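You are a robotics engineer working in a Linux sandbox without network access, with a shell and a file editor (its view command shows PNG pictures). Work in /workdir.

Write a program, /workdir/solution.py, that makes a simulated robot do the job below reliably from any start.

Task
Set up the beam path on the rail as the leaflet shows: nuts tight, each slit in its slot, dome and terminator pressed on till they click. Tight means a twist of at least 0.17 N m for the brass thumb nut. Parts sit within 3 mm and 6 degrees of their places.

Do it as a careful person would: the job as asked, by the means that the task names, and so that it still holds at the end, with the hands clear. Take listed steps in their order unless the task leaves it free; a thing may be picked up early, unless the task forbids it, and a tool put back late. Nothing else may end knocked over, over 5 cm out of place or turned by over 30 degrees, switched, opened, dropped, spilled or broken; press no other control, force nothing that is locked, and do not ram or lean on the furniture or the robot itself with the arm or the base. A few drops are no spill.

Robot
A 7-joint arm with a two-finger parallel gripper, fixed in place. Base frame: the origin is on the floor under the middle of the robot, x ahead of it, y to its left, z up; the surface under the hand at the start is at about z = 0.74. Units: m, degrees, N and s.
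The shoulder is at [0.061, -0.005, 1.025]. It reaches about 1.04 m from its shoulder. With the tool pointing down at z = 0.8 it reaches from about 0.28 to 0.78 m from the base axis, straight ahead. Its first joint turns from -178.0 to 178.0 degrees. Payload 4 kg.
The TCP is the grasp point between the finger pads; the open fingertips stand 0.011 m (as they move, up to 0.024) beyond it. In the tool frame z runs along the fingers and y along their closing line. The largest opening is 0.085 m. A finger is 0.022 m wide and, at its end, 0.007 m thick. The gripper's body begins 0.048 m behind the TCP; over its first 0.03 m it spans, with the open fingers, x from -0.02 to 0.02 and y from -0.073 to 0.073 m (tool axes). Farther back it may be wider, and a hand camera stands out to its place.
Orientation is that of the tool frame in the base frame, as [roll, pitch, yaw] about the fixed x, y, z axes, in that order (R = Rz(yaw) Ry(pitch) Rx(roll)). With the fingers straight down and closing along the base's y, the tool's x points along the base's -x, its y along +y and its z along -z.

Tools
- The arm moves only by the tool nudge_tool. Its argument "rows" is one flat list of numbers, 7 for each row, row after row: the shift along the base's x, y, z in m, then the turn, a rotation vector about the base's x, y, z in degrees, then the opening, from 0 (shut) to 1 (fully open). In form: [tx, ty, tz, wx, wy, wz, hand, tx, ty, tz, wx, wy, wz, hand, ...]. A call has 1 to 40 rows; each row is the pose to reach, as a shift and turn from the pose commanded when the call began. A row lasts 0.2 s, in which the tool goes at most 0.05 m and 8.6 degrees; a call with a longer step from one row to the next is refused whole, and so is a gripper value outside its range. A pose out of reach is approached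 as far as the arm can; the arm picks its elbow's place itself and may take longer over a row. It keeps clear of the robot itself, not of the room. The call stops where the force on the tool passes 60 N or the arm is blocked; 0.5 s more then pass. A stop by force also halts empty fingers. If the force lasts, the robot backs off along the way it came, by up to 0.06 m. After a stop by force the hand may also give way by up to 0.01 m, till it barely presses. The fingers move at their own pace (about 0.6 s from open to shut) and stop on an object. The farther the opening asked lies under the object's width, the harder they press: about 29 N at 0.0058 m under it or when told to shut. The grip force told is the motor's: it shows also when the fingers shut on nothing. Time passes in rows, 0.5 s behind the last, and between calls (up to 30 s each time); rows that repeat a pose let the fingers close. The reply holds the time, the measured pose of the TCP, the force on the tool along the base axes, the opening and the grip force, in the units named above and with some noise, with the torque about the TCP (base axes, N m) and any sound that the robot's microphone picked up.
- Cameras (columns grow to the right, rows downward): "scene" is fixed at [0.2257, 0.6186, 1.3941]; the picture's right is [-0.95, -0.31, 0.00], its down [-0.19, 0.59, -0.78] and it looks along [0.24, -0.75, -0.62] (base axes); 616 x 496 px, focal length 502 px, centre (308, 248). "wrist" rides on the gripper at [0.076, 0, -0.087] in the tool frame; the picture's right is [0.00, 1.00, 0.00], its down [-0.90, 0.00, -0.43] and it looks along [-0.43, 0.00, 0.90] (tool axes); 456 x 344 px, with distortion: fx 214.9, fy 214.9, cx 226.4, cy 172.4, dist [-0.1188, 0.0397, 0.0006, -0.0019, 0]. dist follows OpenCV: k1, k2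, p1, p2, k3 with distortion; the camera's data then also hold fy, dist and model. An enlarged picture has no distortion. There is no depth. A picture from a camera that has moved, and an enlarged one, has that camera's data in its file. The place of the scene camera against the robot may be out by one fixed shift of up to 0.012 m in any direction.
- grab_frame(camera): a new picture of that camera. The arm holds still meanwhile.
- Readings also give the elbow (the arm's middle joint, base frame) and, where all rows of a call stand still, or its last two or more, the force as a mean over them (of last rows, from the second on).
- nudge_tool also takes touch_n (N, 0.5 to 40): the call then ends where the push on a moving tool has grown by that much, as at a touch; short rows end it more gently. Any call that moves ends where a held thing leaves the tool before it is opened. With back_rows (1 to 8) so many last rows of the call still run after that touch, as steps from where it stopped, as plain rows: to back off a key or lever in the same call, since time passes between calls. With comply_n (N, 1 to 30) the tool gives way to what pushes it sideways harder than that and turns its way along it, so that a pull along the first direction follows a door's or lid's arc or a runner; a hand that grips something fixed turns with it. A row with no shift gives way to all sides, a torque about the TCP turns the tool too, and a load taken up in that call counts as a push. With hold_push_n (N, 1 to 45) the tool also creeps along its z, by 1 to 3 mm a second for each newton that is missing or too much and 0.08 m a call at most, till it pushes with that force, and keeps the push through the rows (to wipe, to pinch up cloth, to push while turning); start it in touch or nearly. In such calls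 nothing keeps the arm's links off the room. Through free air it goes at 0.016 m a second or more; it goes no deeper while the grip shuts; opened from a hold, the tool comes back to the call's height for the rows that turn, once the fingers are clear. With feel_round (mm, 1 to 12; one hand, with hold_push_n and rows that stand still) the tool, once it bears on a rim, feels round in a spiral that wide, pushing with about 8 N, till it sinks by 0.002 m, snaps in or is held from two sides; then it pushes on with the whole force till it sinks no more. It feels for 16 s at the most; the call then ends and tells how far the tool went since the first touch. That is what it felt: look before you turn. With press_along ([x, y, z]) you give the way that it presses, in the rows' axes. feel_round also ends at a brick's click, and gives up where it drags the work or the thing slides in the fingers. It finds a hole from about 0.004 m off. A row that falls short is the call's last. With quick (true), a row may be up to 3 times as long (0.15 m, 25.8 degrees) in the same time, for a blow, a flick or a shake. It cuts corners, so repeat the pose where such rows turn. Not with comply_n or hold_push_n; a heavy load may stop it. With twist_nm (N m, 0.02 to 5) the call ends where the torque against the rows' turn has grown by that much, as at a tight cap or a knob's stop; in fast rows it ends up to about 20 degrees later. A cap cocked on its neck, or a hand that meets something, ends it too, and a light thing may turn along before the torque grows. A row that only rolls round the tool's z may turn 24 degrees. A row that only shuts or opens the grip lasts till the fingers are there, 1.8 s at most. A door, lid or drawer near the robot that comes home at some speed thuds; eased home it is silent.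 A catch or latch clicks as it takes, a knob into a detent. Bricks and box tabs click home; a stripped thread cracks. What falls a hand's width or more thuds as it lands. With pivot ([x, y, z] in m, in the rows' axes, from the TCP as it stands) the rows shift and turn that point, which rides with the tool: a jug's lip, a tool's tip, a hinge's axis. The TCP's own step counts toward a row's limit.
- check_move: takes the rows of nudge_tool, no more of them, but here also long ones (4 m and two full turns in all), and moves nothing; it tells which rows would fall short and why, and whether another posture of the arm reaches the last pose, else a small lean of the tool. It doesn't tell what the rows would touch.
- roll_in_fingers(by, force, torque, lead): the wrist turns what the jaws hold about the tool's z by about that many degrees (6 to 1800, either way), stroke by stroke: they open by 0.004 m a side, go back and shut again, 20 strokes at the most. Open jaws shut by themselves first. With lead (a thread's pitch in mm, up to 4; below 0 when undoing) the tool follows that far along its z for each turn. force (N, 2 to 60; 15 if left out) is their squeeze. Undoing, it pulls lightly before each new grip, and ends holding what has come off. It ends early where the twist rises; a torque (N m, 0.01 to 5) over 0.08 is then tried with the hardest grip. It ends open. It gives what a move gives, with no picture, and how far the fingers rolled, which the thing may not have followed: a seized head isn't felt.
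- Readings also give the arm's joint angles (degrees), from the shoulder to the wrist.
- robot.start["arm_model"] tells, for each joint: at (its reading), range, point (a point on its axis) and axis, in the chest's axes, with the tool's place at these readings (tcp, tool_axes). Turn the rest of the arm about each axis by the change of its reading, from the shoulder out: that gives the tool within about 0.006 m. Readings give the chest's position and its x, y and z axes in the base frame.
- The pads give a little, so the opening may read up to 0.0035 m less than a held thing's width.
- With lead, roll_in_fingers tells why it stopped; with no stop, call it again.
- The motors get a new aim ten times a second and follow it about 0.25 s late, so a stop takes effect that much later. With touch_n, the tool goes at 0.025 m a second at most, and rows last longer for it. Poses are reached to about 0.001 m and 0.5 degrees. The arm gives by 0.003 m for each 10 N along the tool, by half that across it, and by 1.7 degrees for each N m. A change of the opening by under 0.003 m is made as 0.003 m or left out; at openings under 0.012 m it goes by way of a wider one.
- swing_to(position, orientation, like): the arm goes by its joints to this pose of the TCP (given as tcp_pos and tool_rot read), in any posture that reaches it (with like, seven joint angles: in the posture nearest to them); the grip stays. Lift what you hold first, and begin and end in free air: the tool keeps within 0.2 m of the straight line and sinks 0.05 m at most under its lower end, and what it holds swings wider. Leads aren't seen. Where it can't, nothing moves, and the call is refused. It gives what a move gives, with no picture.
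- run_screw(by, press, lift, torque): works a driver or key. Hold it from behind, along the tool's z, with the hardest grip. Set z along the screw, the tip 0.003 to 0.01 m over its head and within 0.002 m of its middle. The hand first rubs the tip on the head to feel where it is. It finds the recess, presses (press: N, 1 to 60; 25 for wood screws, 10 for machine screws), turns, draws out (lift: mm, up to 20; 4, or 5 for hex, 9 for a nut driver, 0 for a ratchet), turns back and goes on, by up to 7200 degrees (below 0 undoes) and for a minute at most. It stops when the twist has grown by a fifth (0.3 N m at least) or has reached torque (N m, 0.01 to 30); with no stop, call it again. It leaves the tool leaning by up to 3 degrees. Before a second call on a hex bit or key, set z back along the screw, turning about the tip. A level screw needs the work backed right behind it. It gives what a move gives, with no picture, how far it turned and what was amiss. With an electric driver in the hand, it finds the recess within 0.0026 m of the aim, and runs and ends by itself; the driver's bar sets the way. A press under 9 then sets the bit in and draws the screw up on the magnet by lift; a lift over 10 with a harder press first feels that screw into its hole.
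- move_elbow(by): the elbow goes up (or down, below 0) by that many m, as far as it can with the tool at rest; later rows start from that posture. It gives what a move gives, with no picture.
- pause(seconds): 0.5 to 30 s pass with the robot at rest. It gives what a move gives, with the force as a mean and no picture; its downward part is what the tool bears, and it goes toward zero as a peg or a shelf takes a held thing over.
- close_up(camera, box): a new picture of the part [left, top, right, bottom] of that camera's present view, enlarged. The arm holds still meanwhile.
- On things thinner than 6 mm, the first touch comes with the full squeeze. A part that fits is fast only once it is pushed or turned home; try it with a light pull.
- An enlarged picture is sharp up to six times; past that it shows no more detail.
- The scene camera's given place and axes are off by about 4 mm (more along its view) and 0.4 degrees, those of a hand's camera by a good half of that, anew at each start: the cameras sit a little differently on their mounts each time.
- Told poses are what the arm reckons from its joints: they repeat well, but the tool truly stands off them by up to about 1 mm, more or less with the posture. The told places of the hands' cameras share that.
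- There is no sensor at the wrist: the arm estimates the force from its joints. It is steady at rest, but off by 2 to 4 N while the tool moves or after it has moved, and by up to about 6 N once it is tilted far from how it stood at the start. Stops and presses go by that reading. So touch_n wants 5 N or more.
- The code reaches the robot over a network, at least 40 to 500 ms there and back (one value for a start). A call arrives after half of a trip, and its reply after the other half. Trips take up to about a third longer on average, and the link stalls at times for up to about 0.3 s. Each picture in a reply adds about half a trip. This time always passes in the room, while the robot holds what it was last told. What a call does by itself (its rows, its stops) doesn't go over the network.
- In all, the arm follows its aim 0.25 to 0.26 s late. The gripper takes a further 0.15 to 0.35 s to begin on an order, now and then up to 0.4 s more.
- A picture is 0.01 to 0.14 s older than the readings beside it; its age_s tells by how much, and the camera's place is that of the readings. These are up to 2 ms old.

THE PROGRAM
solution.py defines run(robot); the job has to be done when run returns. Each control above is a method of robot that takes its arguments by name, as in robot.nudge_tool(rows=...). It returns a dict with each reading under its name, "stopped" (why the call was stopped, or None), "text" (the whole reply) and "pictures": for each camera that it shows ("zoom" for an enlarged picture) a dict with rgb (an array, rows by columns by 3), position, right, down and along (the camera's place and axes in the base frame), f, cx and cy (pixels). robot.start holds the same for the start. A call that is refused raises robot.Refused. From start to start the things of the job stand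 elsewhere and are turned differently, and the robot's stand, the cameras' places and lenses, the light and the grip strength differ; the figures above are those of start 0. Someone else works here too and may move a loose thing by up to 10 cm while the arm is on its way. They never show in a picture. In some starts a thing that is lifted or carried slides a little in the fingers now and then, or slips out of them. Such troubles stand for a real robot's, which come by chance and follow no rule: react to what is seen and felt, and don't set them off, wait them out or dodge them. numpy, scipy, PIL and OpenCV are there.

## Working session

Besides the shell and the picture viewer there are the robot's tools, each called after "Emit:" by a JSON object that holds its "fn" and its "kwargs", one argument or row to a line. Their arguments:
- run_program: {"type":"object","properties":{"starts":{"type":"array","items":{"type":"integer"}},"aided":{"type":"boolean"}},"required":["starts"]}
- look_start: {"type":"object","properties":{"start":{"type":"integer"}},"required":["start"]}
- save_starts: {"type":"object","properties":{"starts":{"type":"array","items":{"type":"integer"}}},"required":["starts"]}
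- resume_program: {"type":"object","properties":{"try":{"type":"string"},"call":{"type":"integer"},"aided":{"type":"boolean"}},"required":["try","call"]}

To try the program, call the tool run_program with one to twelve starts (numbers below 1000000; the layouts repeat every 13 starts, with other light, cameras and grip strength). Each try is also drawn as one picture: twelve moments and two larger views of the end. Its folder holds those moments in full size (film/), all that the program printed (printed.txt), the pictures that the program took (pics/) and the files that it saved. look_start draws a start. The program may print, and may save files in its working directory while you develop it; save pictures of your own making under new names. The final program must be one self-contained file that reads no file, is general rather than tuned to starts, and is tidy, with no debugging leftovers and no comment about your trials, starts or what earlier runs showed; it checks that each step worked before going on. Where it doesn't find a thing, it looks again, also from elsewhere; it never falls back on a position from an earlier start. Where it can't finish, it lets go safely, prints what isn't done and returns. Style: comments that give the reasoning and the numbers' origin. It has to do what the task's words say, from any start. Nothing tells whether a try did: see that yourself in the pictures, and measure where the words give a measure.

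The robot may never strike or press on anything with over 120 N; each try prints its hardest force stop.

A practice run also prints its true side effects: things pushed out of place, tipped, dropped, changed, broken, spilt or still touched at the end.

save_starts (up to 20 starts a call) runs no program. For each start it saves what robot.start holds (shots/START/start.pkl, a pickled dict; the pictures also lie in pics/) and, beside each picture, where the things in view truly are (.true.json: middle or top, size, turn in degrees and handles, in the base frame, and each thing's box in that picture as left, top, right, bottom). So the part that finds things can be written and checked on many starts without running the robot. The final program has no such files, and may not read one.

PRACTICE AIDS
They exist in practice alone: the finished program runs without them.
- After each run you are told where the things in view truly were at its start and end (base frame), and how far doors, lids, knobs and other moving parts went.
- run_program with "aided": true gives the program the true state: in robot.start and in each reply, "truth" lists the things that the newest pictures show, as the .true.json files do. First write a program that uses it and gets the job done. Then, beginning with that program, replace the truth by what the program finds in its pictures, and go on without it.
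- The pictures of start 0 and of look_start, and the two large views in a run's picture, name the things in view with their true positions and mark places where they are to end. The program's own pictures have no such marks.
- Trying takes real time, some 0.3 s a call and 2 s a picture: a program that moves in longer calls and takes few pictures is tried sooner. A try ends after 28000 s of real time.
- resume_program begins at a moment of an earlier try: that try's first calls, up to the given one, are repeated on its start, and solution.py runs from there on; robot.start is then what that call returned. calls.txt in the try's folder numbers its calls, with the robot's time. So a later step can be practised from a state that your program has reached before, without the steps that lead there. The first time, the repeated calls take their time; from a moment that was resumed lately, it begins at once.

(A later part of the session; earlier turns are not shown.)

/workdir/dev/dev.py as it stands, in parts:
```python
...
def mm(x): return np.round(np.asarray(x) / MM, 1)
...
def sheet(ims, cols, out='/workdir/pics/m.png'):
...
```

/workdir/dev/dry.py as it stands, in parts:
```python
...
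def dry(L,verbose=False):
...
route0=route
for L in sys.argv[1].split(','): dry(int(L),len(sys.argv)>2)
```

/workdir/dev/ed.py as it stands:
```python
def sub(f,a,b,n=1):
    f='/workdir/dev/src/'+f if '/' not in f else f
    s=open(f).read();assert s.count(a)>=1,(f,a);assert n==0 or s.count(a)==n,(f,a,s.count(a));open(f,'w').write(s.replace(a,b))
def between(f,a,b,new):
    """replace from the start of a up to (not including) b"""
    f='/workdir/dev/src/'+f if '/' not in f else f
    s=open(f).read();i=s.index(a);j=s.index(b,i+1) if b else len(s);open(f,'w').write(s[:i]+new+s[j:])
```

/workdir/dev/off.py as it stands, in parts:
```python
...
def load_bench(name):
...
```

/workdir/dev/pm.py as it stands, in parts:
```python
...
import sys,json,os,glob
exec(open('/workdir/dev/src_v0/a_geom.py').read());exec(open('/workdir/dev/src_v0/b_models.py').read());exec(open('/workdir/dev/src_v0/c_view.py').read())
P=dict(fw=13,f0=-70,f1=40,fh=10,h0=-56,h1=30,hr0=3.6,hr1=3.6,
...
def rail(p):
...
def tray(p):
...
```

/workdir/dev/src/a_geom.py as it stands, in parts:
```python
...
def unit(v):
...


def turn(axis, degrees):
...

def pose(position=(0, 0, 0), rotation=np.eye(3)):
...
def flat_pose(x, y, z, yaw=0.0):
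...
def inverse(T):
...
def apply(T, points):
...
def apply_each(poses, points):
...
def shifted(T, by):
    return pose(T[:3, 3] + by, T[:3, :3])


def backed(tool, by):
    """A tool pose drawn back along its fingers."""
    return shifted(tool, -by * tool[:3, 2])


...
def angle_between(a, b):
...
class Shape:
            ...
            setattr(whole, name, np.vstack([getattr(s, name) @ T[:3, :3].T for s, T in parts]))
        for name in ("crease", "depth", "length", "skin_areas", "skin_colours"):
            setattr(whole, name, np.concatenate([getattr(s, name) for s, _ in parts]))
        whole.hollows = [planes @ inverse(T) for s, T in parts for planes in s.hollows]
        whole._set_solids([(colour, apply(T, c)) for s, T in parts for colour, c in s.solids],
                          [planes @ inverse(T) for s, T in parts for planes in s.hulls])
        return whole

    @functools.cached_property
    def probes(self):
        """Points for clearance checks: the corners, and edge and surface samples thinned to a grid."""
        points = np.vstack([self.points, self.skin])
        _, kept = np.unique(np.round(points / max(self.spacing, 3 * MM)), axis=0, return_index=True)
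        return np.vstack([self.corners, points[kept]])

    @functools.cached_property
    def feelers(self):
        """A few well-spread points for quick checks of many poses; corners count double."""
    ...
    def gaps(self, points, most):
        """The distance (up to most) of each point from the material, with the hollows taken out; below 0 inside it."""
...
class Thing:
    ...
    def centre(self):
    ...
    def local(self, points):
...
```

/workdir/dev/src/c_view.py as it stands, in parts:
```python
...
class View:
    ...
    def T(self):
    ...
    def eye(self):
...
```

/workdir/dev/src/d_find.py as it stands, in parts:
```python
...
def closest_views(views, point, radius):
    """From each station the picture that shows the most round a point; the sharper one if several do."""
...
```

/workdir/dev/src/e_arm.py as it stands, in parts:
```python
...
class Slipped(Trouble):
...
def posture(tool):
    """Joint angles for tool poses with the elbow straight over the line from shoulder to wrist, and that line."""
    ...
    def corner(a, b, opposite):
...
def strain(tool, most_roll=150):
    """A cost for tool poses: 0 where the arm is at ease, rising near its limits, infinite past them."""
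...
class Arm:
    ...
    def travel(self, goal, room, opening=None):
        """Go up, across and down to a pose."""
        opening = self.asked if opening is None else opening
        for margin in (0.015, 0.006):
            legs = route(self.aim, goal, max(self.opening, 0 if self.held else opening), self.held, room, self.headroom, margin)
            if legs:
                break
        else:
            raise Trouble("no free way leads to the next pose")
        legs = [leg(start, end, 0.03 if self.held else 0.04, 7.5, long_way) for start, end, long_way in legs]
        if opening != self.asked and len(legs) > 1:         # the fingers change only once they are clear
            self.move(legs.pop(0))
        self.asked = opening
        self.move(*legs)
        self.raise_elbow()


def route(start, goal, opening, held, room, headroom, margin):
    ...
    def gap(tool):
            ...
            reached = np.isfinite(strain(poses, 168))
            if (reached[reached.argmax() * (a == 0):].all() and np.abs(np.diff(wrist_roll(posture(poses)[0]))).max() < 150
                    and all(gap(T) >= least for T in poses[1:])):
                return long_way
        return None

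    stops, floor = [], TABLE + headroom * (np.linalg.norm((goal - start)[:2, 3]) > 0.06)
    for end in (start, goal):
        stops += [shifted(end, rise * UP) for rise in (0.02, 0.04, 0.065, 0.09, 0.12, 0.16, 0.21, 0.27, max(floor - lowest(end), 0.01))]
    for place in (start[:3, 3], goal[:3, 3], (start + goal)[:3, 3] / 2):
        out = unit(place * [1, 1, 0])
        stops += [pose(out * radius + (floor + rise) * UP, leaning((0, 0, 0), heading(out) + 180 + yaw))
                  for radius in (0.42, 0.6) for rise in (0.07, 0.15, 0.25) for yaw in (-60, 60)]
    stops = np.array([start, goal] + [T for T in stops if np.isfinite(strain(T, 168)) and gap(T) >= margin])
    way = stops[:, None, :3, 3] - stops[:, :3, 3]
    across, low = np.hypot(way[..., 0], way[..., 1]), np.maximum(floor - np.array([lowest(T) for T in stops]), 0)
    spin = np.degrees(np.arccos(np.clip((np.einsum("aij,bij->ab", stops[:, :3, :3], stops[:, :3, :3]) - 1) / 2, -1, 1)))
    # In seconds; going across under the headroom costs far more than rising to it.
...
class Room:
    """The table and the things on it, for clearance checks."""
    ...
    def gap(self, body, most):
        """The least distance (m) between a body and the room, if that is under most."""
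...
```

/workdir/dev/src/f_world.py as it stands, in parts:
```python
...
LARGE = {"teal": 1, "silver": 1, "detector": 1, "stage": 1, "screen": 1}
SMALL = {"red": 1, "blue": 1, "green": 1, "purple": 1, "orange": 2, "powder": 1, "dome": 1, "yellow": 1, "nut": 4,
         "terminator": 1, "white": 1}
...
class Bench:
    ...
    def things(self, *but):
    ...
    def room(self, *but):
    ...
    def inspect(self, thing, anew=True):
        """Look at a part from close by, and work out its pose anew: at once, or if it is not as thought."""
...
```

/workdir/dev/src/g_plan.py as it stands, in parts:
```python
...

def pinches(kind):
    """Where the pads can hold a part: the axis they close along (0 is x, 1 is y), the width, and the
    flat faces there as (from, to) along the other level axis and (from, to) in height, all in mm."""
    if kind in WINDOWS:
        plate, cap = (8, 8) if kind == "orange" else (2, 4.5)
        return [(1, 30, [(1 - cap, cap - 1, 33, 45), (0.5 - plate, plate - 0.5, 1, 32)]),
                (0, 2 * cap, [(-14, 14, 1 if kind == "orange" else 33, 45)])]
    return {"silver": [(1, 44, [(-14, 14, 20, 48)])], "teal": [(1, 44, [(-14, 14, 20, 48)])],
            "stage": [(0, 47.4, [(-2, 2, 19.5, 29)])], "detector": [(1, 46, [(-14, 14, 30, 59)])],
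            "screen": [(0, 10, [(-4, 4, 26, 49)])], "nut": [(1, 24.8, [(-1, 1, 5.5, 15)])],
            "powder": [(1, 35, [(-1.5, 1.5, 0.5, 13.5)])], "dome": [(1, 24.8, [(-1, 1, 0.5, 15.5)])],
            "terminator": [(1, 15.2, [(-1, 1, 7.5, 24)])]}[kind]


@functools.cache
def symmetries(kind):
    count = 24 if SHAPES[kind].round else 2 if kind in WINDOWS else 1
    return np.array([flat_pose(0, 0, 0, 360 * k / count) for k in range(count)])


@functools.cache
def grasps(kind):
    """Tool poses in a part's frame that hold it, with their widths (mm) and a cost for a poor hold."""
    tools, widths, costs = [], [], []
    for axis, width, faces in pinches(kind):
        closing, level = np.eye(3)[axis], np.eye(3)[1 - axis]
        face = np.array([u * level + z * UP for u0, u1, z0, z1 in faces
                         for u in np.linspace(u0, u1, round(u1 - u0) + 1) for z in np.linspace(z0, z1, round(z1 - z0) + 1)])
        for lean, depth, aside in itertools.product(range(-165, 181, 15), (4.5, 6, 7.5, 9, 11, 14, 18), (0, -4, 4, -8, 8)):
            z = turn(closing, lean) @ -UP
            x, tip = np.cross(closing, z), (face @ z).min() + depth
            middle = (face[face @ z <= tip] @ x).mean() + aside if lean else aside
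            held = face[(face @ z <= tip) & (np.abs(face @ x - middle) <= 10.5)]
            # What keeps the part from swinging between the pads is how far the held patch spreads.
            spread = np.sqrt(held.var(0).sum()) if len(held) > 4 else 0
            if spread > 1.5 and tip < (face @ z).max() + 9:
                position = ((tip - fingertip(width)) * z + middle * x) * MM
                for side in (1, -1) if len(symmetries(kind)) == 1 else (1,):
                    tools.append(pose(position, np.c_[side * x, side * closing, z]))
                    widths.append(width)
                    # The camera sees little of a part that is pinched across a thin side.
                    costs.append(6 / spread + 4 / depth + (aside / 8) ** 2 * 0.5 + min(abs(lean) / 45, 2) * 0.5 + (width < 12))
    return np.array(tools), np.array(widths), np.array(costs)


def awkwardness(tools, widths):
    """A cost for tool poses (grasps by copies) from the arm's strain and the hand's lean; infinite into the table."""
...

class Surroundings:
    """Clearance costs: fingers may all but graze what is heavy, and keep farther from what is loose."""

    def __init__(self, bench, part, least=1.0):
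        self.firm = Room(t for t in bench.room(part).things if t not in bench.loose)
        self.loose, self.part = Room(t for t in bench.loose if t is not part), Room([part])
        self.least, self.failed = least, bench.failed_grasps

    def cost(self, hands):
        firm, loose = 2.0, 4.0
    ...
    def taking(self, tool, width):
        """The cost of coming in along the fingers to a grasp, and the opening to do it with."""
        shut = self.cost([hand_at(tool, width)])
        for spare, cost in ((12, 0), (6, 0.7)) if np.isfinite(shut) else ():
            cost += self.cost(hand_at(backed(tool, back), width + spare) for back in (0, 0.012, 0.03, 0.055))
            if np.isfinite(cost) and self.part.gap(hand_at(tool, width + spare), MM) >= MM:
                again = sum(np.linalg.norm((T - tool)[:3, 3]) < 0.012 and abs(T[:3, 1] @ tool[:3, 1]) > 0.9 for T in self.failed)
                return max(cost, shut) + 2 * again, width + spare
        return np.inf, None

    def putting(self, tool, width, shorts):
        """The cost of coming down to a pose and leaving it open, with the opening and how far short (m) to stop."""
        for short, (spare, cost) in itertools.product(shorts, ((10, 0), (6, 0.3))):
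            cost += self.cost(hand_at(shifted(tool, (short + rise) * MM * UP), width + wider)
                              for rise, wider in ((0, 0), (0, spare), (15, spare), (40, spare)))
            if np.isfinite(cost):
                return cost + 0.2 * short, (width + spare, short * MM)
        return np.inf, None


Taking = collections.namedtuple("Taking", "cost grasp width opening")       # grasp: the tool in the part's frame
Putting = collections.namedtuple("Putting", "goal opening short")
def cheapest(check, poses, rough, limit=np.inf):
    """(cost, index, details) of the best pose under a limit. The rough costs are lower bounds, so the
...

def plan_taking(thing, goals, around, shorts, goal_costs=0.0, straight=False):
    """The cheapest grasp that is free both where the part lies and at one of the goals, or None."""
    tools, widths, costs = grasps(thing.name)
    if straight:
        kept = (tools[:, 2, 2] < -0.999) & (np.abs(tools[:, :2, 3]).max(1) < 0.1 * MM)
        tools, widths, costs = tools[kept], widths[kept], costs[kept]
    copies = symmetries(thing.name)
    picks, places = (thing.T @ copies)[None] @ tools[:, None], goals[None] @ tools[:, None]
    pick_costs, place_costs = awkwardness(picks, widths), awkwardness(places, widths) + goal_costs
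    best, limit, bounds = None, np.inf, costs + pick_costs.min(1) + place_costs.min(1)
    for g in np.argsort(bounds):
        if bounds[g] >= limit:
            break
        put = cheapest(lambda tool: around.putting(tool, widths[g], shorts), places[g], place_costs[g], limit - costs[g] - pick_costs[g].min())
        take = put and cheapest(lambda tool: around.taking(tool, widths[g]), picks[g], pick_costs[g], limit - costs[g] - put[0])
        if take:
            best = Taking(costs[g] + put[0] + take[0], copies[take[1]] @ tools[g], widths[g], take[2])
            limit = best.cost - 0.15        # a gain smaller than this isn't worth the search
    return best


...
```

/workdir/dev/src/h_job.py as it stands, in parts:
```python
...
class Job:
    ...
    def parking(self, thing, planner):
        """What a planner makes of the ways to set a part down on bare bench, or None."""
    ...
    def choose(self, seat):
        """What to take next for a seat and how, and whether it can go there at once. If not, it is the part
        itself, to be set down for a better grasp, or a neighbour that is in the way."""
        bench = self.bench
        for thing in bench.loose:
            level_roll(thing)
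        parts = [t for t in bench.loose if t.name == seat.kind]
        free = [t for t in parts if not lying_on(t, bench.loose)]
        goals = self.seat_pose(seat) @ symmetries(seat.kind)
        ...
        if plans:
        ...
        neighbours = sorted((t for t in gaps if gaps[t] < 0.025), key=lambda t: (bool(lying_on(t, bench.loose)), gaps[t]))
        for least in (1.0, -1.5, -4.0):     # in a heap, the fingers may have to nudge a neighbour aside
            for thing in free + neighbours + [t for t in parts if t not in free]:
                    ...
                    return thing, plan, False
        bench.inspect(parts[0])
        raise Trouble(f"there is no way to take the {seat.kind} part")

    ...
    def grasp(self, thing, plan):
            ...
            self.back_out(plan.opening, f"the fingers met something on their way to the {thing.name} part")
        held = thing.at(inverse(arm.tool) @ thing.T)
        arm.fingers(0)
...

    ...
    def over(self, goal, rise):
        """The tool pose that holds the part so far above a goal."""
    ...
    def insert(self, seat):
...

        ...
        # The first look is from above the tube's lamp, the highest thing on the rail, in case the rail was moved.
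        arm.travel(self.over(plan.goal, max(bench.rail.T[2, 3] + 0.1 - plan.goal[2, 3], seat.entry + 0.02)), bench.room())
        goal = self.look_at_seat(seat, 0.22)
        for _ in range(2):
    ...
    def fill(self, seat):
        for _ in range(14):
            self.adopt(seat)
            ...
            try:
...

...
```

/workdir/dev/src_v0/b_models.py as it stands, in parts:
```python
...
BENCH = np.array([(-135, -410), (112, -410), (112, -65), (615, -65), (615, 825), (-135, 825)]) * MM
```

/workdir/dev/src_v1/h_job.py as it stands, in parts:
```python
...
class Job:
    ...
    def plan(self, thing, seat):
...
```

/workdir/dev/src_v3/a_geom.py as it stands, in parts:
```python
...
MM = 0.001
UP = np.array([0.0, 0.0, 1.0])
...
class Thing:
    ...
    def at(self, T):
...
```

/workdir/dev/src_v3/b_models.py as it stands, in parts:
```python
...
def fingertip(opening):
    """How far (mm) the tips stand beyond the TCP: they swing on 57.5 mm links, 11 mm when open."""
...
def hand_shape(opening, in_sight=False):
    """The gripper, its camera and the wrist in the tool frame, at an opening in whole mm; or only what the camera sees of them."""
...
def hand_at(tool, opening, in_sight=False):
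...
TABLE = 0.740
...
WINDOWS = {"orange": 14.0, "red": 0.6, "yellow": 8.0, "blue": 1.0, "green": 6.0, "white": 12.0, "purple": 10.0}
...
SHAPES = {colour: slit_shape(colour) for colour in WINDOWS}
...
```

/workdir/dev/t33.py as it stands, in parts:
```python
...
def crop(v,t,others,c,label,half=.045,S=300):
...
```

```bash
cd /workdir && sed -i 's/^    if verbose: print.*/    if verbose: print("\\n".join(OUT))\n    return job/; s/^for L in sys.argv/print0=print;print=lambda *a,**k:None if str(a[0]).startswith("Trying") else print0(*a,**k)\nif sys.argv[0].endswith("dry.py"):\n  for L in sys.argv/' dev/dry.py && sed -i 's/for _ in range(14):/for _ in range(14 if "Fake" not in globals() else 5):/' dev/src/h_job.py && cat > dev/t37.py <<'EOF'
exec(open('/workdir/dev/dry.py').read())
ims=[]
for L,k in((6,'purple'),(8,'green'),(1,'terminator'),(5,'terminator')):
    job=dry(L);b=job.bench;t=[t for t in b.loose if t.name==k][0]
    print(k,t.centre,'r',np.hypot(*t.centre[:2]),'z axis',t.T[:3,2],'x axis',t.T[:3,0],'in tray',b.tray.local(t.centre))
    tools,widths,costs=grasps(k);picks=(t.T@symmetries(k))[None]@tools[:,None];aw=awkwardness(picks,widths)
    print(' reachable',np.isfinite(aw).sum(),'best',aw.min())
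    R=b.room(t);res=[]
    for g,c in np.argwhere(np.isfinite(aw))[::3]:
        h=hand_at(picks[g,c],widths[g]+6);gs=[Room([o]).gap(h,.01) for o in R.things];res.append((min(gs)/MM,R.things[int(np.argmin(gs))].name,widths[g],int(angle_between(picks[g,c][:3,2],-UP)),round(aw[g,c],1)))
    print(sorted(res)[::-1][:6]);s=Surroundings(b,t);print('takeable',sum(np.isfinite(s.taking(picks[g,c],widths[g])[0]) for g,c in np.argwhere(np.isfinite(aw))))
    n=[m for m in BENCH if m[:3]=='L%02d'%L][-1];_,V,_,fx=load_bench(n);vs=closest_views(V,t.centre,.03)
    ims+=[crop(v,t,b.things(),t.centre,f'{n} {k}',.06) for v in vs]+[np.zeros((9,9,3),np.uint8)]*(3-len(vs))
sheet(ims,3)
EOF
export OMP_NUM_THREADS=1 OPENBLAS_NUM_THREADS=1; python3 dev/t37.py | sed 's/np.float64//g' | grep -v "'rows'"
```

```text
purple [ 0.479 -0.375  0.743] r 0.6082992169053578 z axis [-0.183  0.979  0.087] x axis [-0.025  0.084 -0.996] in tray [0.028 0.145 0.003]
 reachable 48 best 0.015732917207302362
[((-3.2443434417060235), 'rail', (30.0), 10, (1.0)), ((-3.8201663023482295), 'rail', (30.0), 10, (0.1)), ((-4.552362553813397), 'rail', (30.0), 25, (1.2)), ((-4.6302120582441555), 'rail', (30.0), 10, (0.1)), ((-4.637982086537078), 'rail', (30.0), 10, (0.1)), ((-4.806090682910226), 'rail', (30.0), 5, (0.0))]
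takeable 0
green [ 0.591 -0.602  0.744] r 0.8434485804048502 z axis [-0.007 -0.996  0.088] x axis [0.016 0.088 0.996] in tray [ 0.041 -0.131  0.004]
 reachable 0 best inf
[]
takeable 0
terminator [0.721 0.115 0.747] r 0.7296673974958174 z axis [-0.583 -0.812  0.026] x axis [-0.015 -0.021 -1.   ] in tray [ 0.041 -0.108  0.007]
 reachable 100 best 0.0013468742122978833
[((0.06780009287117236), 'tray', (15.2), 20, (0.8)), ((-0.4131398844624268), 'tray', (15.2), 31, (0.7)), ((-0.4131398844629125), 'tray', (15.2), 31, (0.6)), ((-1.3402480909595704), 'tray', (15.2), 28, (0.5)), ((-1.5198927956972712), 'tray', (15.2), 28, (0.5)), ((-1.5335818667440295), 'tray', (15.2), 1, (0.0))]
takeable 0
terminator [ 0.539 -0.61   0.756] r 0.8136548366699196 z axis [-0.687  0.727 -0.002] x axis [ 0.001 -0.001 -1.   ] in tray [ 0.089 -0.09   0.016]
 reachable 481 best 0.1426441850195823
[((-2.639328008153405), 'tray', (15.2), 33, (0.7)), ((-2.8729690186664048), 'tray', (15.2), 21, (0.7)), ((-2.9103294193545404), 'tray', (15.2), 21, (0.9)), ((-2.9152732117544224), 'tray', (15.2), 15, (0.2)), ((-2.968339100423295), 'tray', (15.2), 15, (0.2)), ((-3.0455982299618376), 'tray', (15.2), 15, (0.2))]
takeable 0
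```

View /workdir/pics/m.png

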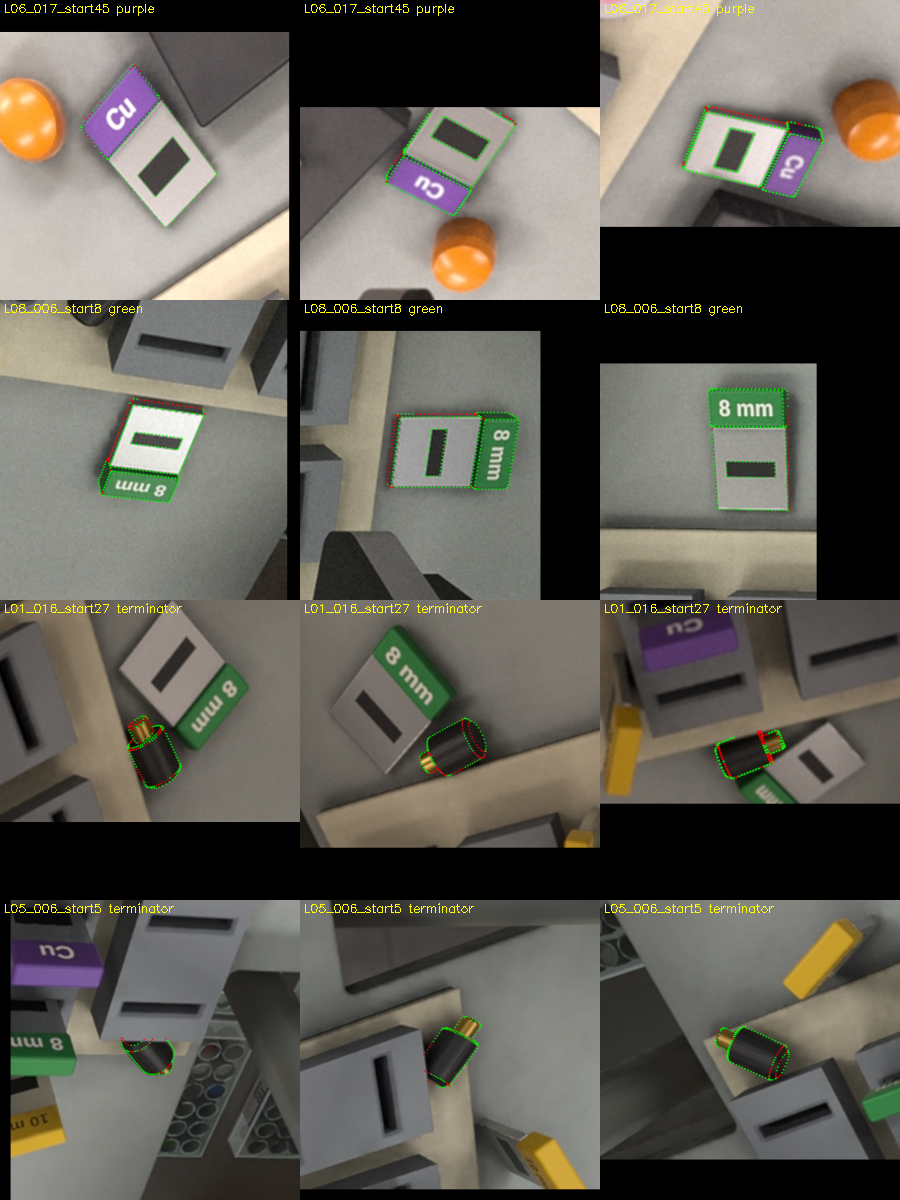

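```bash
cd /workdir && cat > /tmp/e8.py <<'EOF'
exec(open('/workdir/dev/ed.py').read())
between('g_plan.py','def pinches(kind):','@functools.cache\ndef symmetries','''def pinches(kind):
    """Where the pads can hold a part: the axis they close along, from where to where, a cost for a poor place,
    and the flat faces there as (from, to) along each of the two other axes, all in mm.
    The poor places only serve to get a part out of a corner."""
    if kind in WINDOWS:
        plate, cap = (8, 8) if kind == "orange" else (2, 4.5)
        return [(1, -15, 15, 0, [(1 - cap, cap - 1, 33, 45), (0.5 - plate, plate - 0.5, 1, 32)]),
                (0, -cap, cap, 0, [(-14, 14, 1 if kind == "orange" else 33, 45)]), (2, 0, 46, 2, [(-plate, plate, -14, 14)])]
    holder = [(1, -22, 22, 0, [(-14, 14, 20, 48)]), (1, -22, 22, 2, [(-46, 46, 20, 48)])]
    return {"silver": holder, "teal": holder,
            "stage": [(0, -23.7, 23.7, 0, [(-2, 2, 19.5, 29)]), (0, -8.8, 8.8, 4, [(40, 56, 10, 27)])],
            "detector": [(1, -23, 23, 0, [(-14, 14, 30, 59)]), (0, -20.5, 25.8, 2, [(-14, 14, 30, 57)])],
            "screen": [(0, -5, 5, 0, [(-4, 4, 26, 49)]), (2, 0, 50, 3, [(-4, 4, -4, 4)]), (0, -1.4, 1.4, 4, [(-55, -20, 34, 48)])],
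            "nut": [(1, -12.4, 12.4, 0, [(-1, 1, 5.5, 15)]), (2, 0, 15, 2, [(-6, 6, -6, 6)])],
            "powder": [(1, -17.5, 17.5, 0, [(-1.5, 1.5, 0.5, 13.5)])],       # never by its face, which holds the powder
            "dome": [(1, -12.4, 12.4, 0, [(-1, 1, 0.5, 15.5)]), (2, 0, 24.4, 3, [(-3, 3, -3, 3)])],
            "terminator": [(1, -7.6, 7.6, 0, [(-1, 1, 7.5, 24)]), (2, 0, 25.8, 2, [(-3, 3, -3, 3)]),
                           (1, -3.9, 3.9, 3, [(-1, 1, 0.5, 6.5)])]}[kind]


''')
between('g_plan.py','''    tools, widths, costs = [], [], []
    for axis, width, faces''','''class Surroundings''','''    tools, widths, costs, shape = [], [], [], SHAPES[kind]
    for axis, low, high, poor, faces in pinches(kind):
        closing, (first, second), width = np.eye(3)[axis], np.delete(np.eye(3), axis, 0), round(high - low, 1)
        face = np.array([u * first + v * second for u0, u1, v0, v1 in faces
                         for u in np.linspace(u0, u1, round(u1 - u0) + 1) for v in np.linspace(v0, v1, round(v1 - v0) + 1)])
        hand, body = hand_shape(round(width) + 6), np.vstack([shape.points, shape.skin])
        for lean in [0] if shape.round and axis == 2 else range(-165, 181, 15):
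            z = turn(closing, lean) @ -second
            x, along = np.cross(closing, z), face @ z
            for depth, aside in itertools.product((3, 4.5, 6, 7.5, 9, 11, 14, 18), (0, -4, 4, -7, 7, -10, 10, -13, 13)):
                tip = along.min() + depth
                middle = (face[along <= (tip if lean else np.inf)] @ x).mean() + aside
                held = face[(along <= tip) & (np.abs(face @ x - middle) <= 10.5)]
                # What keeps the part from swinging between the pads is how far the held patch spreads.
                spread = np.sqrt(held.var(0).sum()) if len(held) > 6 else 0
                tool = pose(((tip - fingertip(width)) * z + middle * x + (low + high) / 2 * closing) * MM, np.c_[x, closing, z])
                if spread > 1.5 and tip < along.max() + 9 and hand.gap(apply(inverse(tool), body), MM) >= MM:
                    for side in (0, 180) if len(symmetries(kind)) == 1 or axis == 2 else (0,):
                        tools.append(tool @ flat_pose(0, 0, 0, side))
                        widths.append(width)
                        # The camera sees little of a part that is pinched across a thin side.
                        costs.append(poor + 6 / spread + 4 / depth + (aside / 8) ** 2 * 0.5 + min(abs(lean) / 45, 2) * 0.5 + (width < 12))
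    return np.array(tools), np.array(widths), np.array(costs)


def awkwardness(tools, widths):
    """A cost for tool poses (grasps by copies) from the arm's strain and the hand's lean; infinite into the table,
    and where the arm could not draw back along the fingers and straight up."""
    lean = angle_between(tools[..., :3, 2], -UP)
    cost = np.where(lean < 66, (lean / 40) ** 2, np.inf)
    for width in np.unique(widths):
        rows, columns = np.nonzero(np.isfinite(cost) & (widths == width)[:, None])
        some = tools[rows, columns]
        lowest = (some[:, 2, :3] @ hand_shape(round(width)).corners.T).min(1, initial=np.inf) + some[:, 2, 3]
        away = strain(backed(some, 0.06), 165) + strain(shifted(some, 0.06 * UP), 165)
        cost[rows, columns] += np.where((lowest > TABLE + 0.6 * MM) & np.isfinite(away), strain(some), np.inf)
    return cost


''')
sub('a_geom.py','''    return pose(T[:3, 3] + by, T[:3, :3])''','''    return pose(T[..., :3, 3] + by, T[..., :3, :3])''')
sub('a_geom.py','''    return shifted(tool, -by * tool[:3, 2])''','''    return shifted(tool, -by * tool[..., :3, 2])''')
sub('g_plan.py','''        self.loose, self.part = Room(t for t in bench.loose if t is not part), Room([part])
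        self.least, self.failed = least, bench.failed_grasps

''','''        self.loose = Room(t for t in bench.loose if t is not part)
        self.least, self.failed = least, bench.failed_grasps

    def sifted(self, tools, widths, costs):
        """The costs of tool poses (grasps by copies), made infinite where the fingertips alone have no room."""
        for width in np.unique(widths):
            rows, columns = np.nonzero(np.isfinite(costs) & (widths == width)[:, None])
            tips = [(x, side * (width / 2 + y), fingertip(width + 6)) for x in (-11, -4, 4, 11) for y in (3, 10) for side in (1, -1)]
            points = apply_each(tools[rows, columns], np.multiply(tips, MM)).reshape(-1, 3)
            for room, least in ((self.firm, 0.6), (self.loose, self.least)) if len(rows) else ():
                for thing in itertools.compress(room.things, np.linalg.norm(room.centres - points.mean(0), axis=1) < room.radii + 0.08):
                    blocked = (thing.shape.gaps(thing.local(points), MM) < min(least, 0.6) * MM).reshape(len(rows), -1).any(1)
                    costs[rows[blocked], columns[blocked]] = np.inf
        return costs

''')
sub('g_plan.py','''            if np.isfinite(cost) and self.part.gap(hand_at(tool, width + spare), MM) >= MM:
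                again = sum(np.linalg.norm((T - tool)[:3, 3]) < 0.012 and abs(T[:3, 1] @ tool[:3, 1]) > 0.9 for T in self.failed)
                return max(cost, shut) + 2 * again, width + spare''','''            if np.isfinite(cost):
                again = sum(np.linalg.norm((T - tool)[:3, 3]) < 0.012 and abs(T[:3, 1] @ tool[:3, 1]) > 0.9 for T in self.failed)
                return max(cost, shut) + 2 * again ** 2, width + spare''')
sub('g_plan.py','''    picks, places = (thing.T @ copies)[None] @ tools[:, None], goals[None] @ tools[:, None]
    pick_costs, place_costs = awkwardness(picks, widths), awkwardness(places, widths) + goal_costs
''','''    picks = (thing.T @ copies)[None] @ tools[:, None]
    pick_costs = around.sifted(picks, widths, awkwardness(picks, widths))
    kept = np.isfinite(pick_costs).any(1)
    tools, widths, costs, picks, pick_costs = (column[kept] for column in (tools, widths, costs, picks, pick_costs))
    places = goals[None] @ tools[:, None]
    place_costs = awkwardness(places, widths) + goal_costs
''')
sub('g_plan.py','''        put = cheapest(lambda tool: around.putting(tool, widths[g], shorts), places[g], place_costs[g], limit - costs[g] - pick_costs[g].min())
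        take = put and cheapest(lambda tool: around.taking(tool, widths[g]), picks[g], pick_costs[g], limit - costs[g] - put[0])
        if take:''','''        take = cheapest(lambda tool: around.taking(tool, widths[g]), picks[g], pick_costs[g], limit - costs[g] - place_costs[g].min())
        put = take and cheapest(lambda tool: around.putting(tool, widths[g], shorts), places[g], place_costs[g], limit - costs[g] - take[0])
        if put:''')
sub('g_plan.py','''    tools, widths, costs = grasps(thing.name)
    copies = symmetries(thing.name)
    onward''','''    tools, widths, costs = grasps(thing.name)
    tools, widths, costs, copies = tools[costs < 4], widths[costs < 4], costs[costs < 4], symmetries(thing.name)
    onward''')
sub('e_arm.py','''        stops += [shifted(end, rise * UP) for rise in (0.02, 0.04, 0.065, 0.09, 0.12, 0.16, 0.21, 0.27, max(floor - lowest(end), 0.01))]
''','''        stops += [shifted(end, rise * UP) for rise in (0.02, 0.04, 0.06, 0.09, 0.12, 0.16, 0.21, 0.27, max(floor - lowest(end), 0.01))]
        stops += [shifted(end, rise * UP - inward * unit(end[:3, 3] * [1, 1, 0])) for rise in (0.07, 0.13) for inward in (0.05, -0.05)]
''')
sub('e_arm.py','''for margin in (0.015, 0.006):''','''for margin in (0.015, 0.007, 0.003):''')
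EOF
python3 /tmp/e8.py; export OMP_NUM_THREADS=1 OPENBLAS_NUM_THREADS=1; python3 -c "
exec(open('/workdir/dev/off.py').read())
for k in {**LARGE,**SMALL}:
    t=time.time();g=grasps(k);print(k,len(g[0]),dict(zip(*np.unique(g[1],return_counts=True))),round(time.time()-t,1),(g[2]<4).sum())
" | sed 's/np.float64//g;s/np.int64//g'; (python3 dev/dry.py 0,2,4,6,8,10,12 > /tmp/o0.txt 2>&1 & python3 dev/dry.py 1,3,5,7,9,11 > /tmp/o1.txt 2>&1; wait); cat /tmp/o0.txt /tmp/o1.txt | sed 's/np.float64//g; s/\(\.[0-9][0-9][0-9]\)[0-9]*/\1/g' | cut -c1-600
```

```text
teal 5396 {(44): (5396)} 1.1 2074
silver 5396 {(44): (5396)} 1.1 2074
detector 5764 {(46.0): (2568), (46.3): (3196)} 1.5 2204
stage 3692 {(17.6): (1112), (47.4): (2580)} 1.2 1316
screen 8056 {(2.8): (2166), (10.0): (3180), (50.0): (2710)} 1.8 1056
red 6037 {(9.0): (1628), (30.0): (1493), (46.0): (2916)} 1.7 1708
blue 6037 {(9.0): (1628), (30.0): (1493), (46.0): (2916)} 1.7 1708
green 6037 {(9.0): (1628), (30.0): (1493), (46.0): (2916)} 1.7 1708
purple 6037 {(9.0): (1628), (30.0): (1493), (46.0): (2916)} 1.7 1708
orange 6530 {(16): (1632), (30): (1634), (46): (3264)} 1.8 2616
powder 1353 {(35.0): (1353)} 0.5 707
dome 1422 {(24.4): (118), (24.8): (1304)} 0.7 703
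yellow 6037 {(9.0): (1628), (30.0): (1493), (46.0): (2916)} 1.7 1708
nut 1230 {(15.0): (144), (24.8): (1086)} 0.5 596
terminator 1461 {(7.8): (9), (15.2): (1334), (25.8): (118)} 1.0 731
white 6037 {(9.0): (1628), (30.0): (1493), (46.0): (2916)} 1.7 1708
0 28s {'rows': 2398, 'route': 0.083, 'low': (0.084), 'legs': 3} takes 21 ['red:10.2/15', 'red:8.25/45'] []
2 5s {'rows': 2359, 'route': 0.084, 'low': (0.084), 'legs': 3} takes 20 ['terminator:5.76/45'] []
4 8s {'rows': 2873, 'route': 0.085, 'low': (0.084), 'legs': 3} takes 24 ['nut:2.29/1', 'nut:6.03/54', 'nut:6.43/11', 'nut:2.33/0', 'nut:7.09/16', 'nut:2.29/0', 'orange:1.09/1', 'green:10.2/15', 'green:7.1/45', 'orange:7.22/11', 'orange:1.26/0', 'terminator:6.46/44'] []
6 7s {'rows': 2823, 'route': 0.102, 'low': (0.084), 'legs': 3} takes 24 ['nut:2.29/1', 'nut:2.29/2', 'nut:2.35/1', 'nut:10.6/45', 'nut:2.29/0', 'dome:3.71/0', 'purple:17.7/15', 'purple:10.7/41', 'dome:2.06/0', 'terminator:10.9/15', 'terminator:6.69/45'] []
8 10s {'rows': 2530, 'route': 0.070, 'low': (0.084), 'legs': 3} takes 20 ['nut:5.32/53', 'blue:5.21/29', 'green:15.3/35', 'green:7.43/41', 'orange:7.56/31'] ['INSPECT', 'TROUBLE there is no way to take the terminator part', 'INSPECT', 'TROUBLE there is no way to take the terminator part', 'INSPECT', 'TROUBLE there is no way to take the terminator part']
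10 8s {'rows': 2834, 'route': 0.638, 'low': (0.084), 'legs': 3} takes 23 ['nut:2.29/1', 'nut:2.89/1', 'nut:3.72/1', 'nut:7.07/13', 'nut:4.82/45', 'orange:1.09/1', 'green:9.71/5', 'green:8.32/41', 'orange:8.15/4', 'orange:6.88/45', 'terminator:9.38/60'] ['NOROUTE margin 0.015']
12 13s {'rows': 2503, 'route': 0.573, 'low': (0.084), 'legs': 3} takes 22 ['nut:6.52/57', 'orange:1.09/0', 'red:10.1/5', 'red:10/26', 'purple:15.8/14', 'purple:9.05/41', 'orange:13.3/46', 'orange:8.24/30', 'orange:7.55/30', 'orange:7.55/30', 'orange:7.55/30'] ['NOROUTE margin 0.015', 'NOROUTE margin 0.007', 'NOROUTE margin 0.003', 'TROUBLE no free way leads to the next pose', 'NOROUTE margin 0.015', 'NOROUTE margin 0.007']
1 30s {'rows': 2805, 'route': 0.645, 'low': (0.084), 'legs': 4} takes 24 ['detector:2.81/15', 'detector:0.957/0', 'nut:2.29/2', 'nut:2.3/3', 'nut:2.73/14', 'nut:7.12/12', 'nut:2.29/0', 'orange:1.6/16', 'green:16.5/16', 'green:7.48/41', 'orange:7.07/1', 'orange:7.56/45', 'terminator:11.5/60'] ['NOROUTE margin 0.015', 'NOROUTE margin 0.007', 'NOROUTE margin 0.003', 'TROUBLE no free way leads to the next pose']
3 6s {'rows': 2667, 'route': 0.097, 'low': (0.084), 'legs': 3} takes 23 ['nut:2.29/1', 'nut:2.34/2', 'nut:5.32/17', 'nut:2.29/0', 'nut:7.25/20', 'nut:2.29/0', 'white:9.44/6', 'white:10.6/41', 'terminator:5.75/44'] []
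5 5s {'rows': 2486, 'route': 0.053, 'low': (0.084), 'legs': 3} takes 22 ['nut:2.29/2', 'nut:2.36/2', 'nut:2.63/10', 'nut:5.91/7', 'nut:2.3/0', 'terminator:13.6/33', 'terminator:7.04/30'] []
7 6s {'rows': 2562, 'route': 0.080, 'low': (0.084), 'legs': 3} takes 21 ['yellow:9.67/4', 'yellow:7.66/41', 'orange:7.1/45', 'terminator:7.92/33'] []
9 5s {'rows': 2700, 'route': 0.105, 'low': (0.084), 'legs': 3} takes 23 ['nut:2.29/2', 'nut:2.69/14', 'nut:9.87/18', 'nut:2.29/0', 'nut:9.76/9', 'nut:2.29/0', 'blue:11.4/22', 'blue:8.52/60', 'dome:8.2/30', 'terminator:9.32/30'] []
11 5s {'rows': 2341, 'route': 0.199, 'low': (0.084), 'legs': 3} takes 20 ['terminator:7/59'] []
```

```bash
cd /workdir && cat > dev/t38.py <<'EOF'
exec(open('/workdir/dev/dry.py').read())
r1=route0
def route0(start,goal,opening,held,room,headroom,margin):
    r=r1(start,goal,opening,held,room,headroom,margin)
    if r is None and margin<.004 and not SEEN:
        SEEN.append(1)
        for nm,T in(('start',start),('goal',goal)):
            print(nm,T[:3,3],'z',T[:3,2],posture(T)[0],'span',np.linalg.norm(posture(T)[1]),held and held.name)
            for rise in(0,.02,.04,.06,.09,.12):
                S=shifted(T,rise*UP);bs=[hand_at(S,opening)]+([held.at(S@held.T)] if held else [])
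                print('  ',rise,strain(S,168),[min((round(Room([o]).gap(b,.02)/MM,1),o.name) for o in room.things) for b in bs])
    return r
for L in(1,12): SEEN=[];dry(L)
ims=[]
for L,k in((8,'terminator'),):
    job=dry(L);b=job.bench;t=[t for t in b.loose if t.name==k][0]
    print(k,t.centre,'r',np.hypot(*t.centre[:2]),'z axis',t.T[:3,2],'x axis',t.T[:3,0],'in tray',b.tray.local(t.centre))
    tools,widths,costs=grasps(k);picks=(t.T@symmetries(k))[None]@tools[:,None];aw=awkwardness(picks,widths)
    print(' reachable',np.isfinite(aw).sum(),'best',aw.min())
    R=b.room(t);res=[]
    for g,c in np.argwhere(np.isfinite(aw))[::1]:
        h=hand_at(picks[g,c],widths[g]+6);gs=[Room([o]).gap(h,.01) for o in R.things];res.append((round(min(gs)/MM,1),R.things[int(np.argmin(gs))].name,widths[g],int(angle_between(picks[g,c][:3,2],-UP)),round(aw[g,c],1)))
    print(sorted(res)[::-1][:6])
    n=[m for m in BENCH if m[:3]=='L%02d'%L][-1];_,V,_,fx=load_bench(n);vs=closest_views(V,t.centre,.03)
    ims+=[crop(v,t,b.things(),t.centre,f'{n} {k}',.06) for v in vs]+[np.zeros((9,9,3),np.uint8)]*(3-len(vs))
sheet(ims,3)
EOF
export OMP_NUM_THREADS=1 OPENBLAS_NUM_THREADS=1; python3 dev/t38.py | sed 's/np.float64//g' | grep -v "'rows'"
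```

```text
start [0.276 0.707 0.835] z [-0.181  0.184 -0.966] [  67.291   69.093    0.      28.42   -14.148   76.98  -109.954] span 0.7130872333183758 detector
   0 0.9095910259635529 [(20.0, 'basket'), (20.0, 'basket')]
   0.02 1.1601121800174912 [(20.0, 'basket'), (20.0, 'basket')]
   0.04 1.491786024304169 [(20.0, 'basket'), (20.0, 'basket')]
   0.06 1.92271558587468 [(20.0, 'basket'), (20.0, 'basket')]
   0.09 inf [(20.0, 'basket'), (20.0, 'basket')]
   0.12 inf [(20.0, 'basket'), (20.0, 'basket')]
goal [0.609 0.404 0.925] z [-0.195  0.17  -0.966] [ 29.947  68.53    0.     13.271 -14.544 102.751 -73.833] span 0.7302798508776922 detector
   0 inf [(20.0, 'basket'), (20.0, 'basket')]
   0.02 inf [(20.0, 'basket'), (20.0, 'basket')]
   0.04 inf [(20.0, 'basket'), (20.0, 'basket')]
   0.06 inf [(20.0, 'basket'), (20.0, 'basket')]
   0.09 inf [(20.0, 'basket'), (20.0, 'basket')]
   0.12 inf [(20.0, 'basket'), (20.0, 'basket')]
start [ 0.302 -0.32   0.807] z [-0.495 -0.    -0.869] [-39.016  46.402   0.     93.231  20.001  65.598  26.598] span 0.5108293002245191 orange
   0 0.0 [((13.1), 'detector'), (20.0, 'basket')]
   0.02 0.0 [(20.0, 'basket'), (20.0, 'basket')]
   0.04 0.0 [(20.0, 'basket'), (20.0, 'basket')]
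   0.06 0.0 [(20.0, 'basket'), (20.0, 'basket')]
   0.09 0.0 [(20.0, 'basket'), (20.0, 'basket')]
   0.12 0.0 [(20.0, 'basket'), (20.0, 'basket')]
goal [ 0.425 -0.284  0.904] z [ 0.864  0.058 -0.5  ] [-72.114  36.044   0.    131.057  83.702 -57.691 -14.869] span 0.3195643547225856 orange
   0 1.5625 [(20.0, 'basket'), (20.0, 'basket')]
   0.02 1.5625 [(20.0, 'basket'), (20.0, 'basket')]
   0.04 1.5625 [(20.0, 'basket'), (20.0, 'basket')]
   0.06 1.206741408218502 [(20.0, 'basket'), (20.0, 'basket')]
   0.09 0.9252058355840842 [(20.0, 'basket'), (20.0, 'basket')]
   0.12 0.6833154163380443 [(20.0, 'basket'), (20.0, 'basket')]
terminator [ 0.546 -0.518  0.756] r 0.7530585514146048 z axis [-0.399 -0.917  0.017] x axis [-0.007 -0.016 -1.   ] in tray [-0.004 -0.048  0.016]
 reachable 2007 best 0.10949038432607915
[((-0.3), 'tray', (25.8), 0, (0.2)), ((-0.5), 'tray', (25.8), 0, (0.2)), ((-1.4), 'tray', (15.2), 32, (0.7)), ((-2.0), 'tray', (25.8), 0, (0.2)), ((-2.0), 'tray', (25.8), 0, (0.1)), ((-2.0), 'tray', (15.2), 32, (0.7))]
```

View /workdir/pics/m.png

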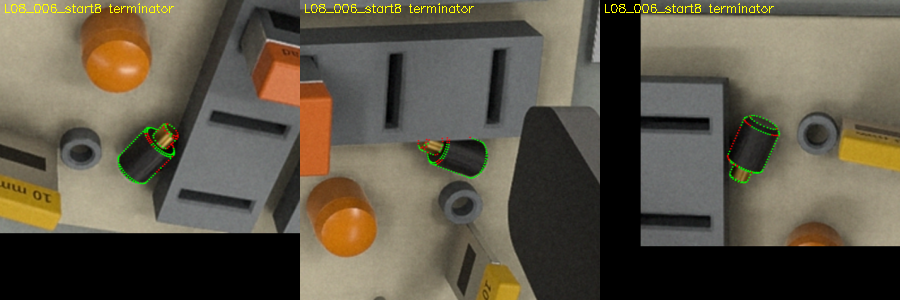

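```bash
cd /workdir && cat > /tmp/e9.py <<'EOF'
exec(open('/workdir/dev/ed.py').read())
sub('g_plan.py','''Taking = collections.namedtuple("Taking", "cost grasp width opening")       # grasp: the tool in the part's frame''','''Taking = collections.namedtuple("Taking", "cost grasp skew width opening")      # grasp: the tool in the part's frame''')
sub('g_plan.py','''def plan_taking(thing, goals, around, shorts, goal_costs=0.0, straight=False):
    """The cheapest grasp that is free both where the part lies and at one of the goals, or None."""
    tools, widths, costs = grasps(thing.name)
''','''def plan_taking(thing, goals, around, shorts, goal_costs=0.0, straight=False, skew=0):
    """The cheapest grasp that is free both where the part lies and at one of the goals, or None.
    The hand may come in skewed by some degrees; the closing pads then turn the part square."""
    (tools, widths, costs), skew = grasps(thing.name), flat_pose(0, 0, 0, skew)
''')
sub('g_plan.py','''    picks = (thing.T @ copies)[None] @ tools[:, None]
''','''    picks = (thing.T @ copies)[None] @ (tools @ skew)[:, None]
''')
sub('g_plan.py','''copies[take[1]] @ tools[g], widths[g], take[2])''','''copies[take[1]] @ tools[g] @ skew, skew, widths[g], take[2])''')
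sub('g_plan.py','''        away = strain(backed(some, 0.06), 165) + strain(shifted(some, 0.06 * UP), 165)
        cost[rows, columns] += np.where((lowest > TABLE + 0.6 * MM) & np.isfinite(away), strain(some), np.inf)''','''        away = strain(backed(some, 0.06), 165) + strain(shifted(some, 0.06 * UP), 165)
        usable = (lowest > TABLE + 0.6 * MM) & np.isfinite(away) & (posture(some)[0][:, 5] > 5)
        cost[rows, columns] += np.where(usable, strain(some), np.inf)''')
sub('g_plan.py','''infinite into the table,
    and where the arm could not draw back along the fingers and straight up."""''','''infinite into the table,
    where the arm could not draw back along the fingers and straight up, and where the wrist would bend backwards."""''')
sub('h_job.py','''        held = thing.at(inverse(arm.tool) @ thing.T)''','''        held = thing.at(plan.skew @ inverse(arm.tool) @ thing.T)''')
between('h_job.py','''        for least in (1.0, -1.5, -4.0):''','''        bench.inspect(parts[0])''','''        # In a corner the hand may have to come in skewed, and in a heap the fingers may have to nudge a neighbour aside.
        for least, skew in ((1.0, 0), (1.0, 12), (-1.5, 0), (-4.0, 0), (-4.0, 12), (-4.0, 22)):
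            for thing in free + neighbours + [t for t in parts if t not in free]:
                around = Surroundings(bench, thing, least)
                plans = [self.parking(thing, functools.partial(plan_taking, thing, around=around, skew=s)) for s in {skew, -skew}]
                if any(plans):
                    return thing, min(filter(None, plans), key=lambda plan: plan.cost), False
''')
sub('h_job.py','''        arm.travel(self.over(plan.goal, max(bench.rail.T[2, 3] + 0.1 - plan.goal[2, 3], seat.entry + 0.02)), bench.room())
''','''        high = self.over(plan.goal, max(bench.rail.T[2, 3] + 0.1 - plan.goal[2, 3], seat.entry + 0.02))
        arm.travel(high if np.isfinite(strain(high, 165)) else self.over(plan.goal, 0.055), bench.room())
''')
EOF
python3 /tmp/e9.py; export OMP_NUM_THREADS=1 OPENBLAS_NUM_THREADS=1; (python3 dev/dry.py 0,2,4,6,8,10,12 > /tmp/o0.txt 2>&1 & python3 dev/dry.py 1,3,5,7,9,11 > /tmp/o1.txt 2>&1; wait); cat /tmp/o0.txt /tmp/o1.txt | sed 's/np.float64//g; s/\(\.[0-9][0-9][0-9]\)[0-9]*/\1/g' | cut -c1-600
```

```text
0 12s {'rows': 1449, 'route': 0.074, 'low': (0.084), 'legs': 3} takes 14 ['red:33.5/15', 'red:33.2/0', 'red:33.2/0', 'red:33.2/0', 'red:33.2/0'] ['STUCK the red part on the silver could not be mounted']
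2 16s {'rows': 2359, 'route': 0.078, 'low': (0.084), 'legs': 3} takes 20 ['terminator:5.76/45'] []
4 5s {'rows': 2075, 'route': 0.076, 'low': (0.084), 'legs': 3} takes 19 ['nut:2.29/1', 'nut:6.03/54', 'nut:6.43/11', 'nut:2.33/0', 'nut:7.09/16', 'nut:2.29/0', 'green:10.7/15', 'green:10.4/0', 'green:10.4/0', 'green:10.4/0', 'green:10.4/0'] ['STUCK the green part on the teal could not be mounted']
6 7s {'rows': 2815, 'route': 0.098, 'low': (0.084), 'legs': 3} takes 24 ['nut:2.29/1', 'nut:2.29/2', 'nut:2.35/1', 'nut:10.6/45', 'nut:2.29/0', 'dome:3.71/0', 'purple:15/15', 'purple:10.7/41', 'dome:2.06/0', 'terminator:10.9/15', 'terminator:6.69/45'] []
8 8s {'rows': 2843, 'route': 0.071, 'low': (0.084), 'legs': 3} takes 23 ['nut:5.32/53', 'orange:1.11/1', 'blue:5.21/29', 'green:15.3/35', 'green:7.43/41', 'orange:5.88/31', 'orange:1.26/0', 'terminator:10.8/1', 'terminator:6.61/45'] []
10 8s {'rows': 2966, 'route': 0.629, 'low': (0.084), 'legs': 3} takes 24 ['nut:2.29/1', 'nut:2.89/1', 'nut:3.72/1', 'nut:7.07/13', 'nut:4.82/45', 'orange:1.09/1', 'green:9.71/5', 'green:8.32/41', 'orange:8.15/4', 'orange:6.88/45', 'terminator:11.5/0', 'terminator:7.44/45'] ['NOROUTE margin 0.015']
12 6s {'rows': 2529, 'route': 0.077, 'low': (0.084), 'legs': 3} takes 22 ['nut:6.52/57', 'orange:1.09/0', 'red:10.1/5', 'red:10/26', 'purple:15.8/14', 'purple:9.05/41', 'orange:13.3/46', 'orange:7.34/15', 'orange:7.34/15', 'orange:7.34/15', 'orange:7.34/15'] ['STUCK the orange part on the teal could not be mounted']
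1 26s {'rows': 2719, 'route': 0.097, 'low': (0.084), 'legs': 4} takes 23 ['nut:2.29/2', 'nut:2.3/3', 'nut:2.73/14', 'nut:7.12/12', 'nut:2.29/0', 'orange:1.6/16', 'green:16.5/16', 'green:7.48/41', 'orange:7.07/1', 'orange:7.56/45', 'terminator:11.5/60'] []
3 6s {'rows': 2667, 'route': 0.090, 'low': (0.084), 'legs': 3} takes 23 ['nut:2.29/1', 'nut:2.34/2', 'nut:5.32/17', 'nut:2.29/0', 'nut:7.25/20', 'nut:2.29/0', 'white:9.44/6', 'white:10.6/41', 'terminator:5.75/44'] []
5 4s {'rows': 2486, 'route': 0.051, 'low': (0.084), 'legs': 3} takes 22 ['nut:2.29/2', 'nut:2.36/2', 'nut:2.63/10', 'nut:5.91/7', 'nut:2.3/0', 'terminator:13.6/33', 'terminator:7.04/30'] []
7 5s {'rows': 2564, 'route': 0.080, 'low': (0.084), 'legs': 3} takes 21 ['yellow:9.67/4', 'yellow:7.66/41', 'orange:7.75/60', 'terminator:7.92/33'] []
9 4s {'rows': 2009, 'route': 0.102, 'low': (0.084), 'legs': 3} takes 18 ['nut:2.29/2', 'nut:2.69/14', 'nut:7.31/18', 'nut:4.84/45', 'nut:7.08/9', 'nut:4.84/45', 'blue:33.7/22', 'blue:33.5/0', 'blue:33.3/15', 'blue:33.3/15', 'blue:33.3/15'] ['STUCK the blue part on the silver could not be mounted']
11 5s {'rows': 2342, 'route': 0.080, 'low': (0.084), 'legs': 3} takes 20 ['terminator:8.89/32'] []
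```

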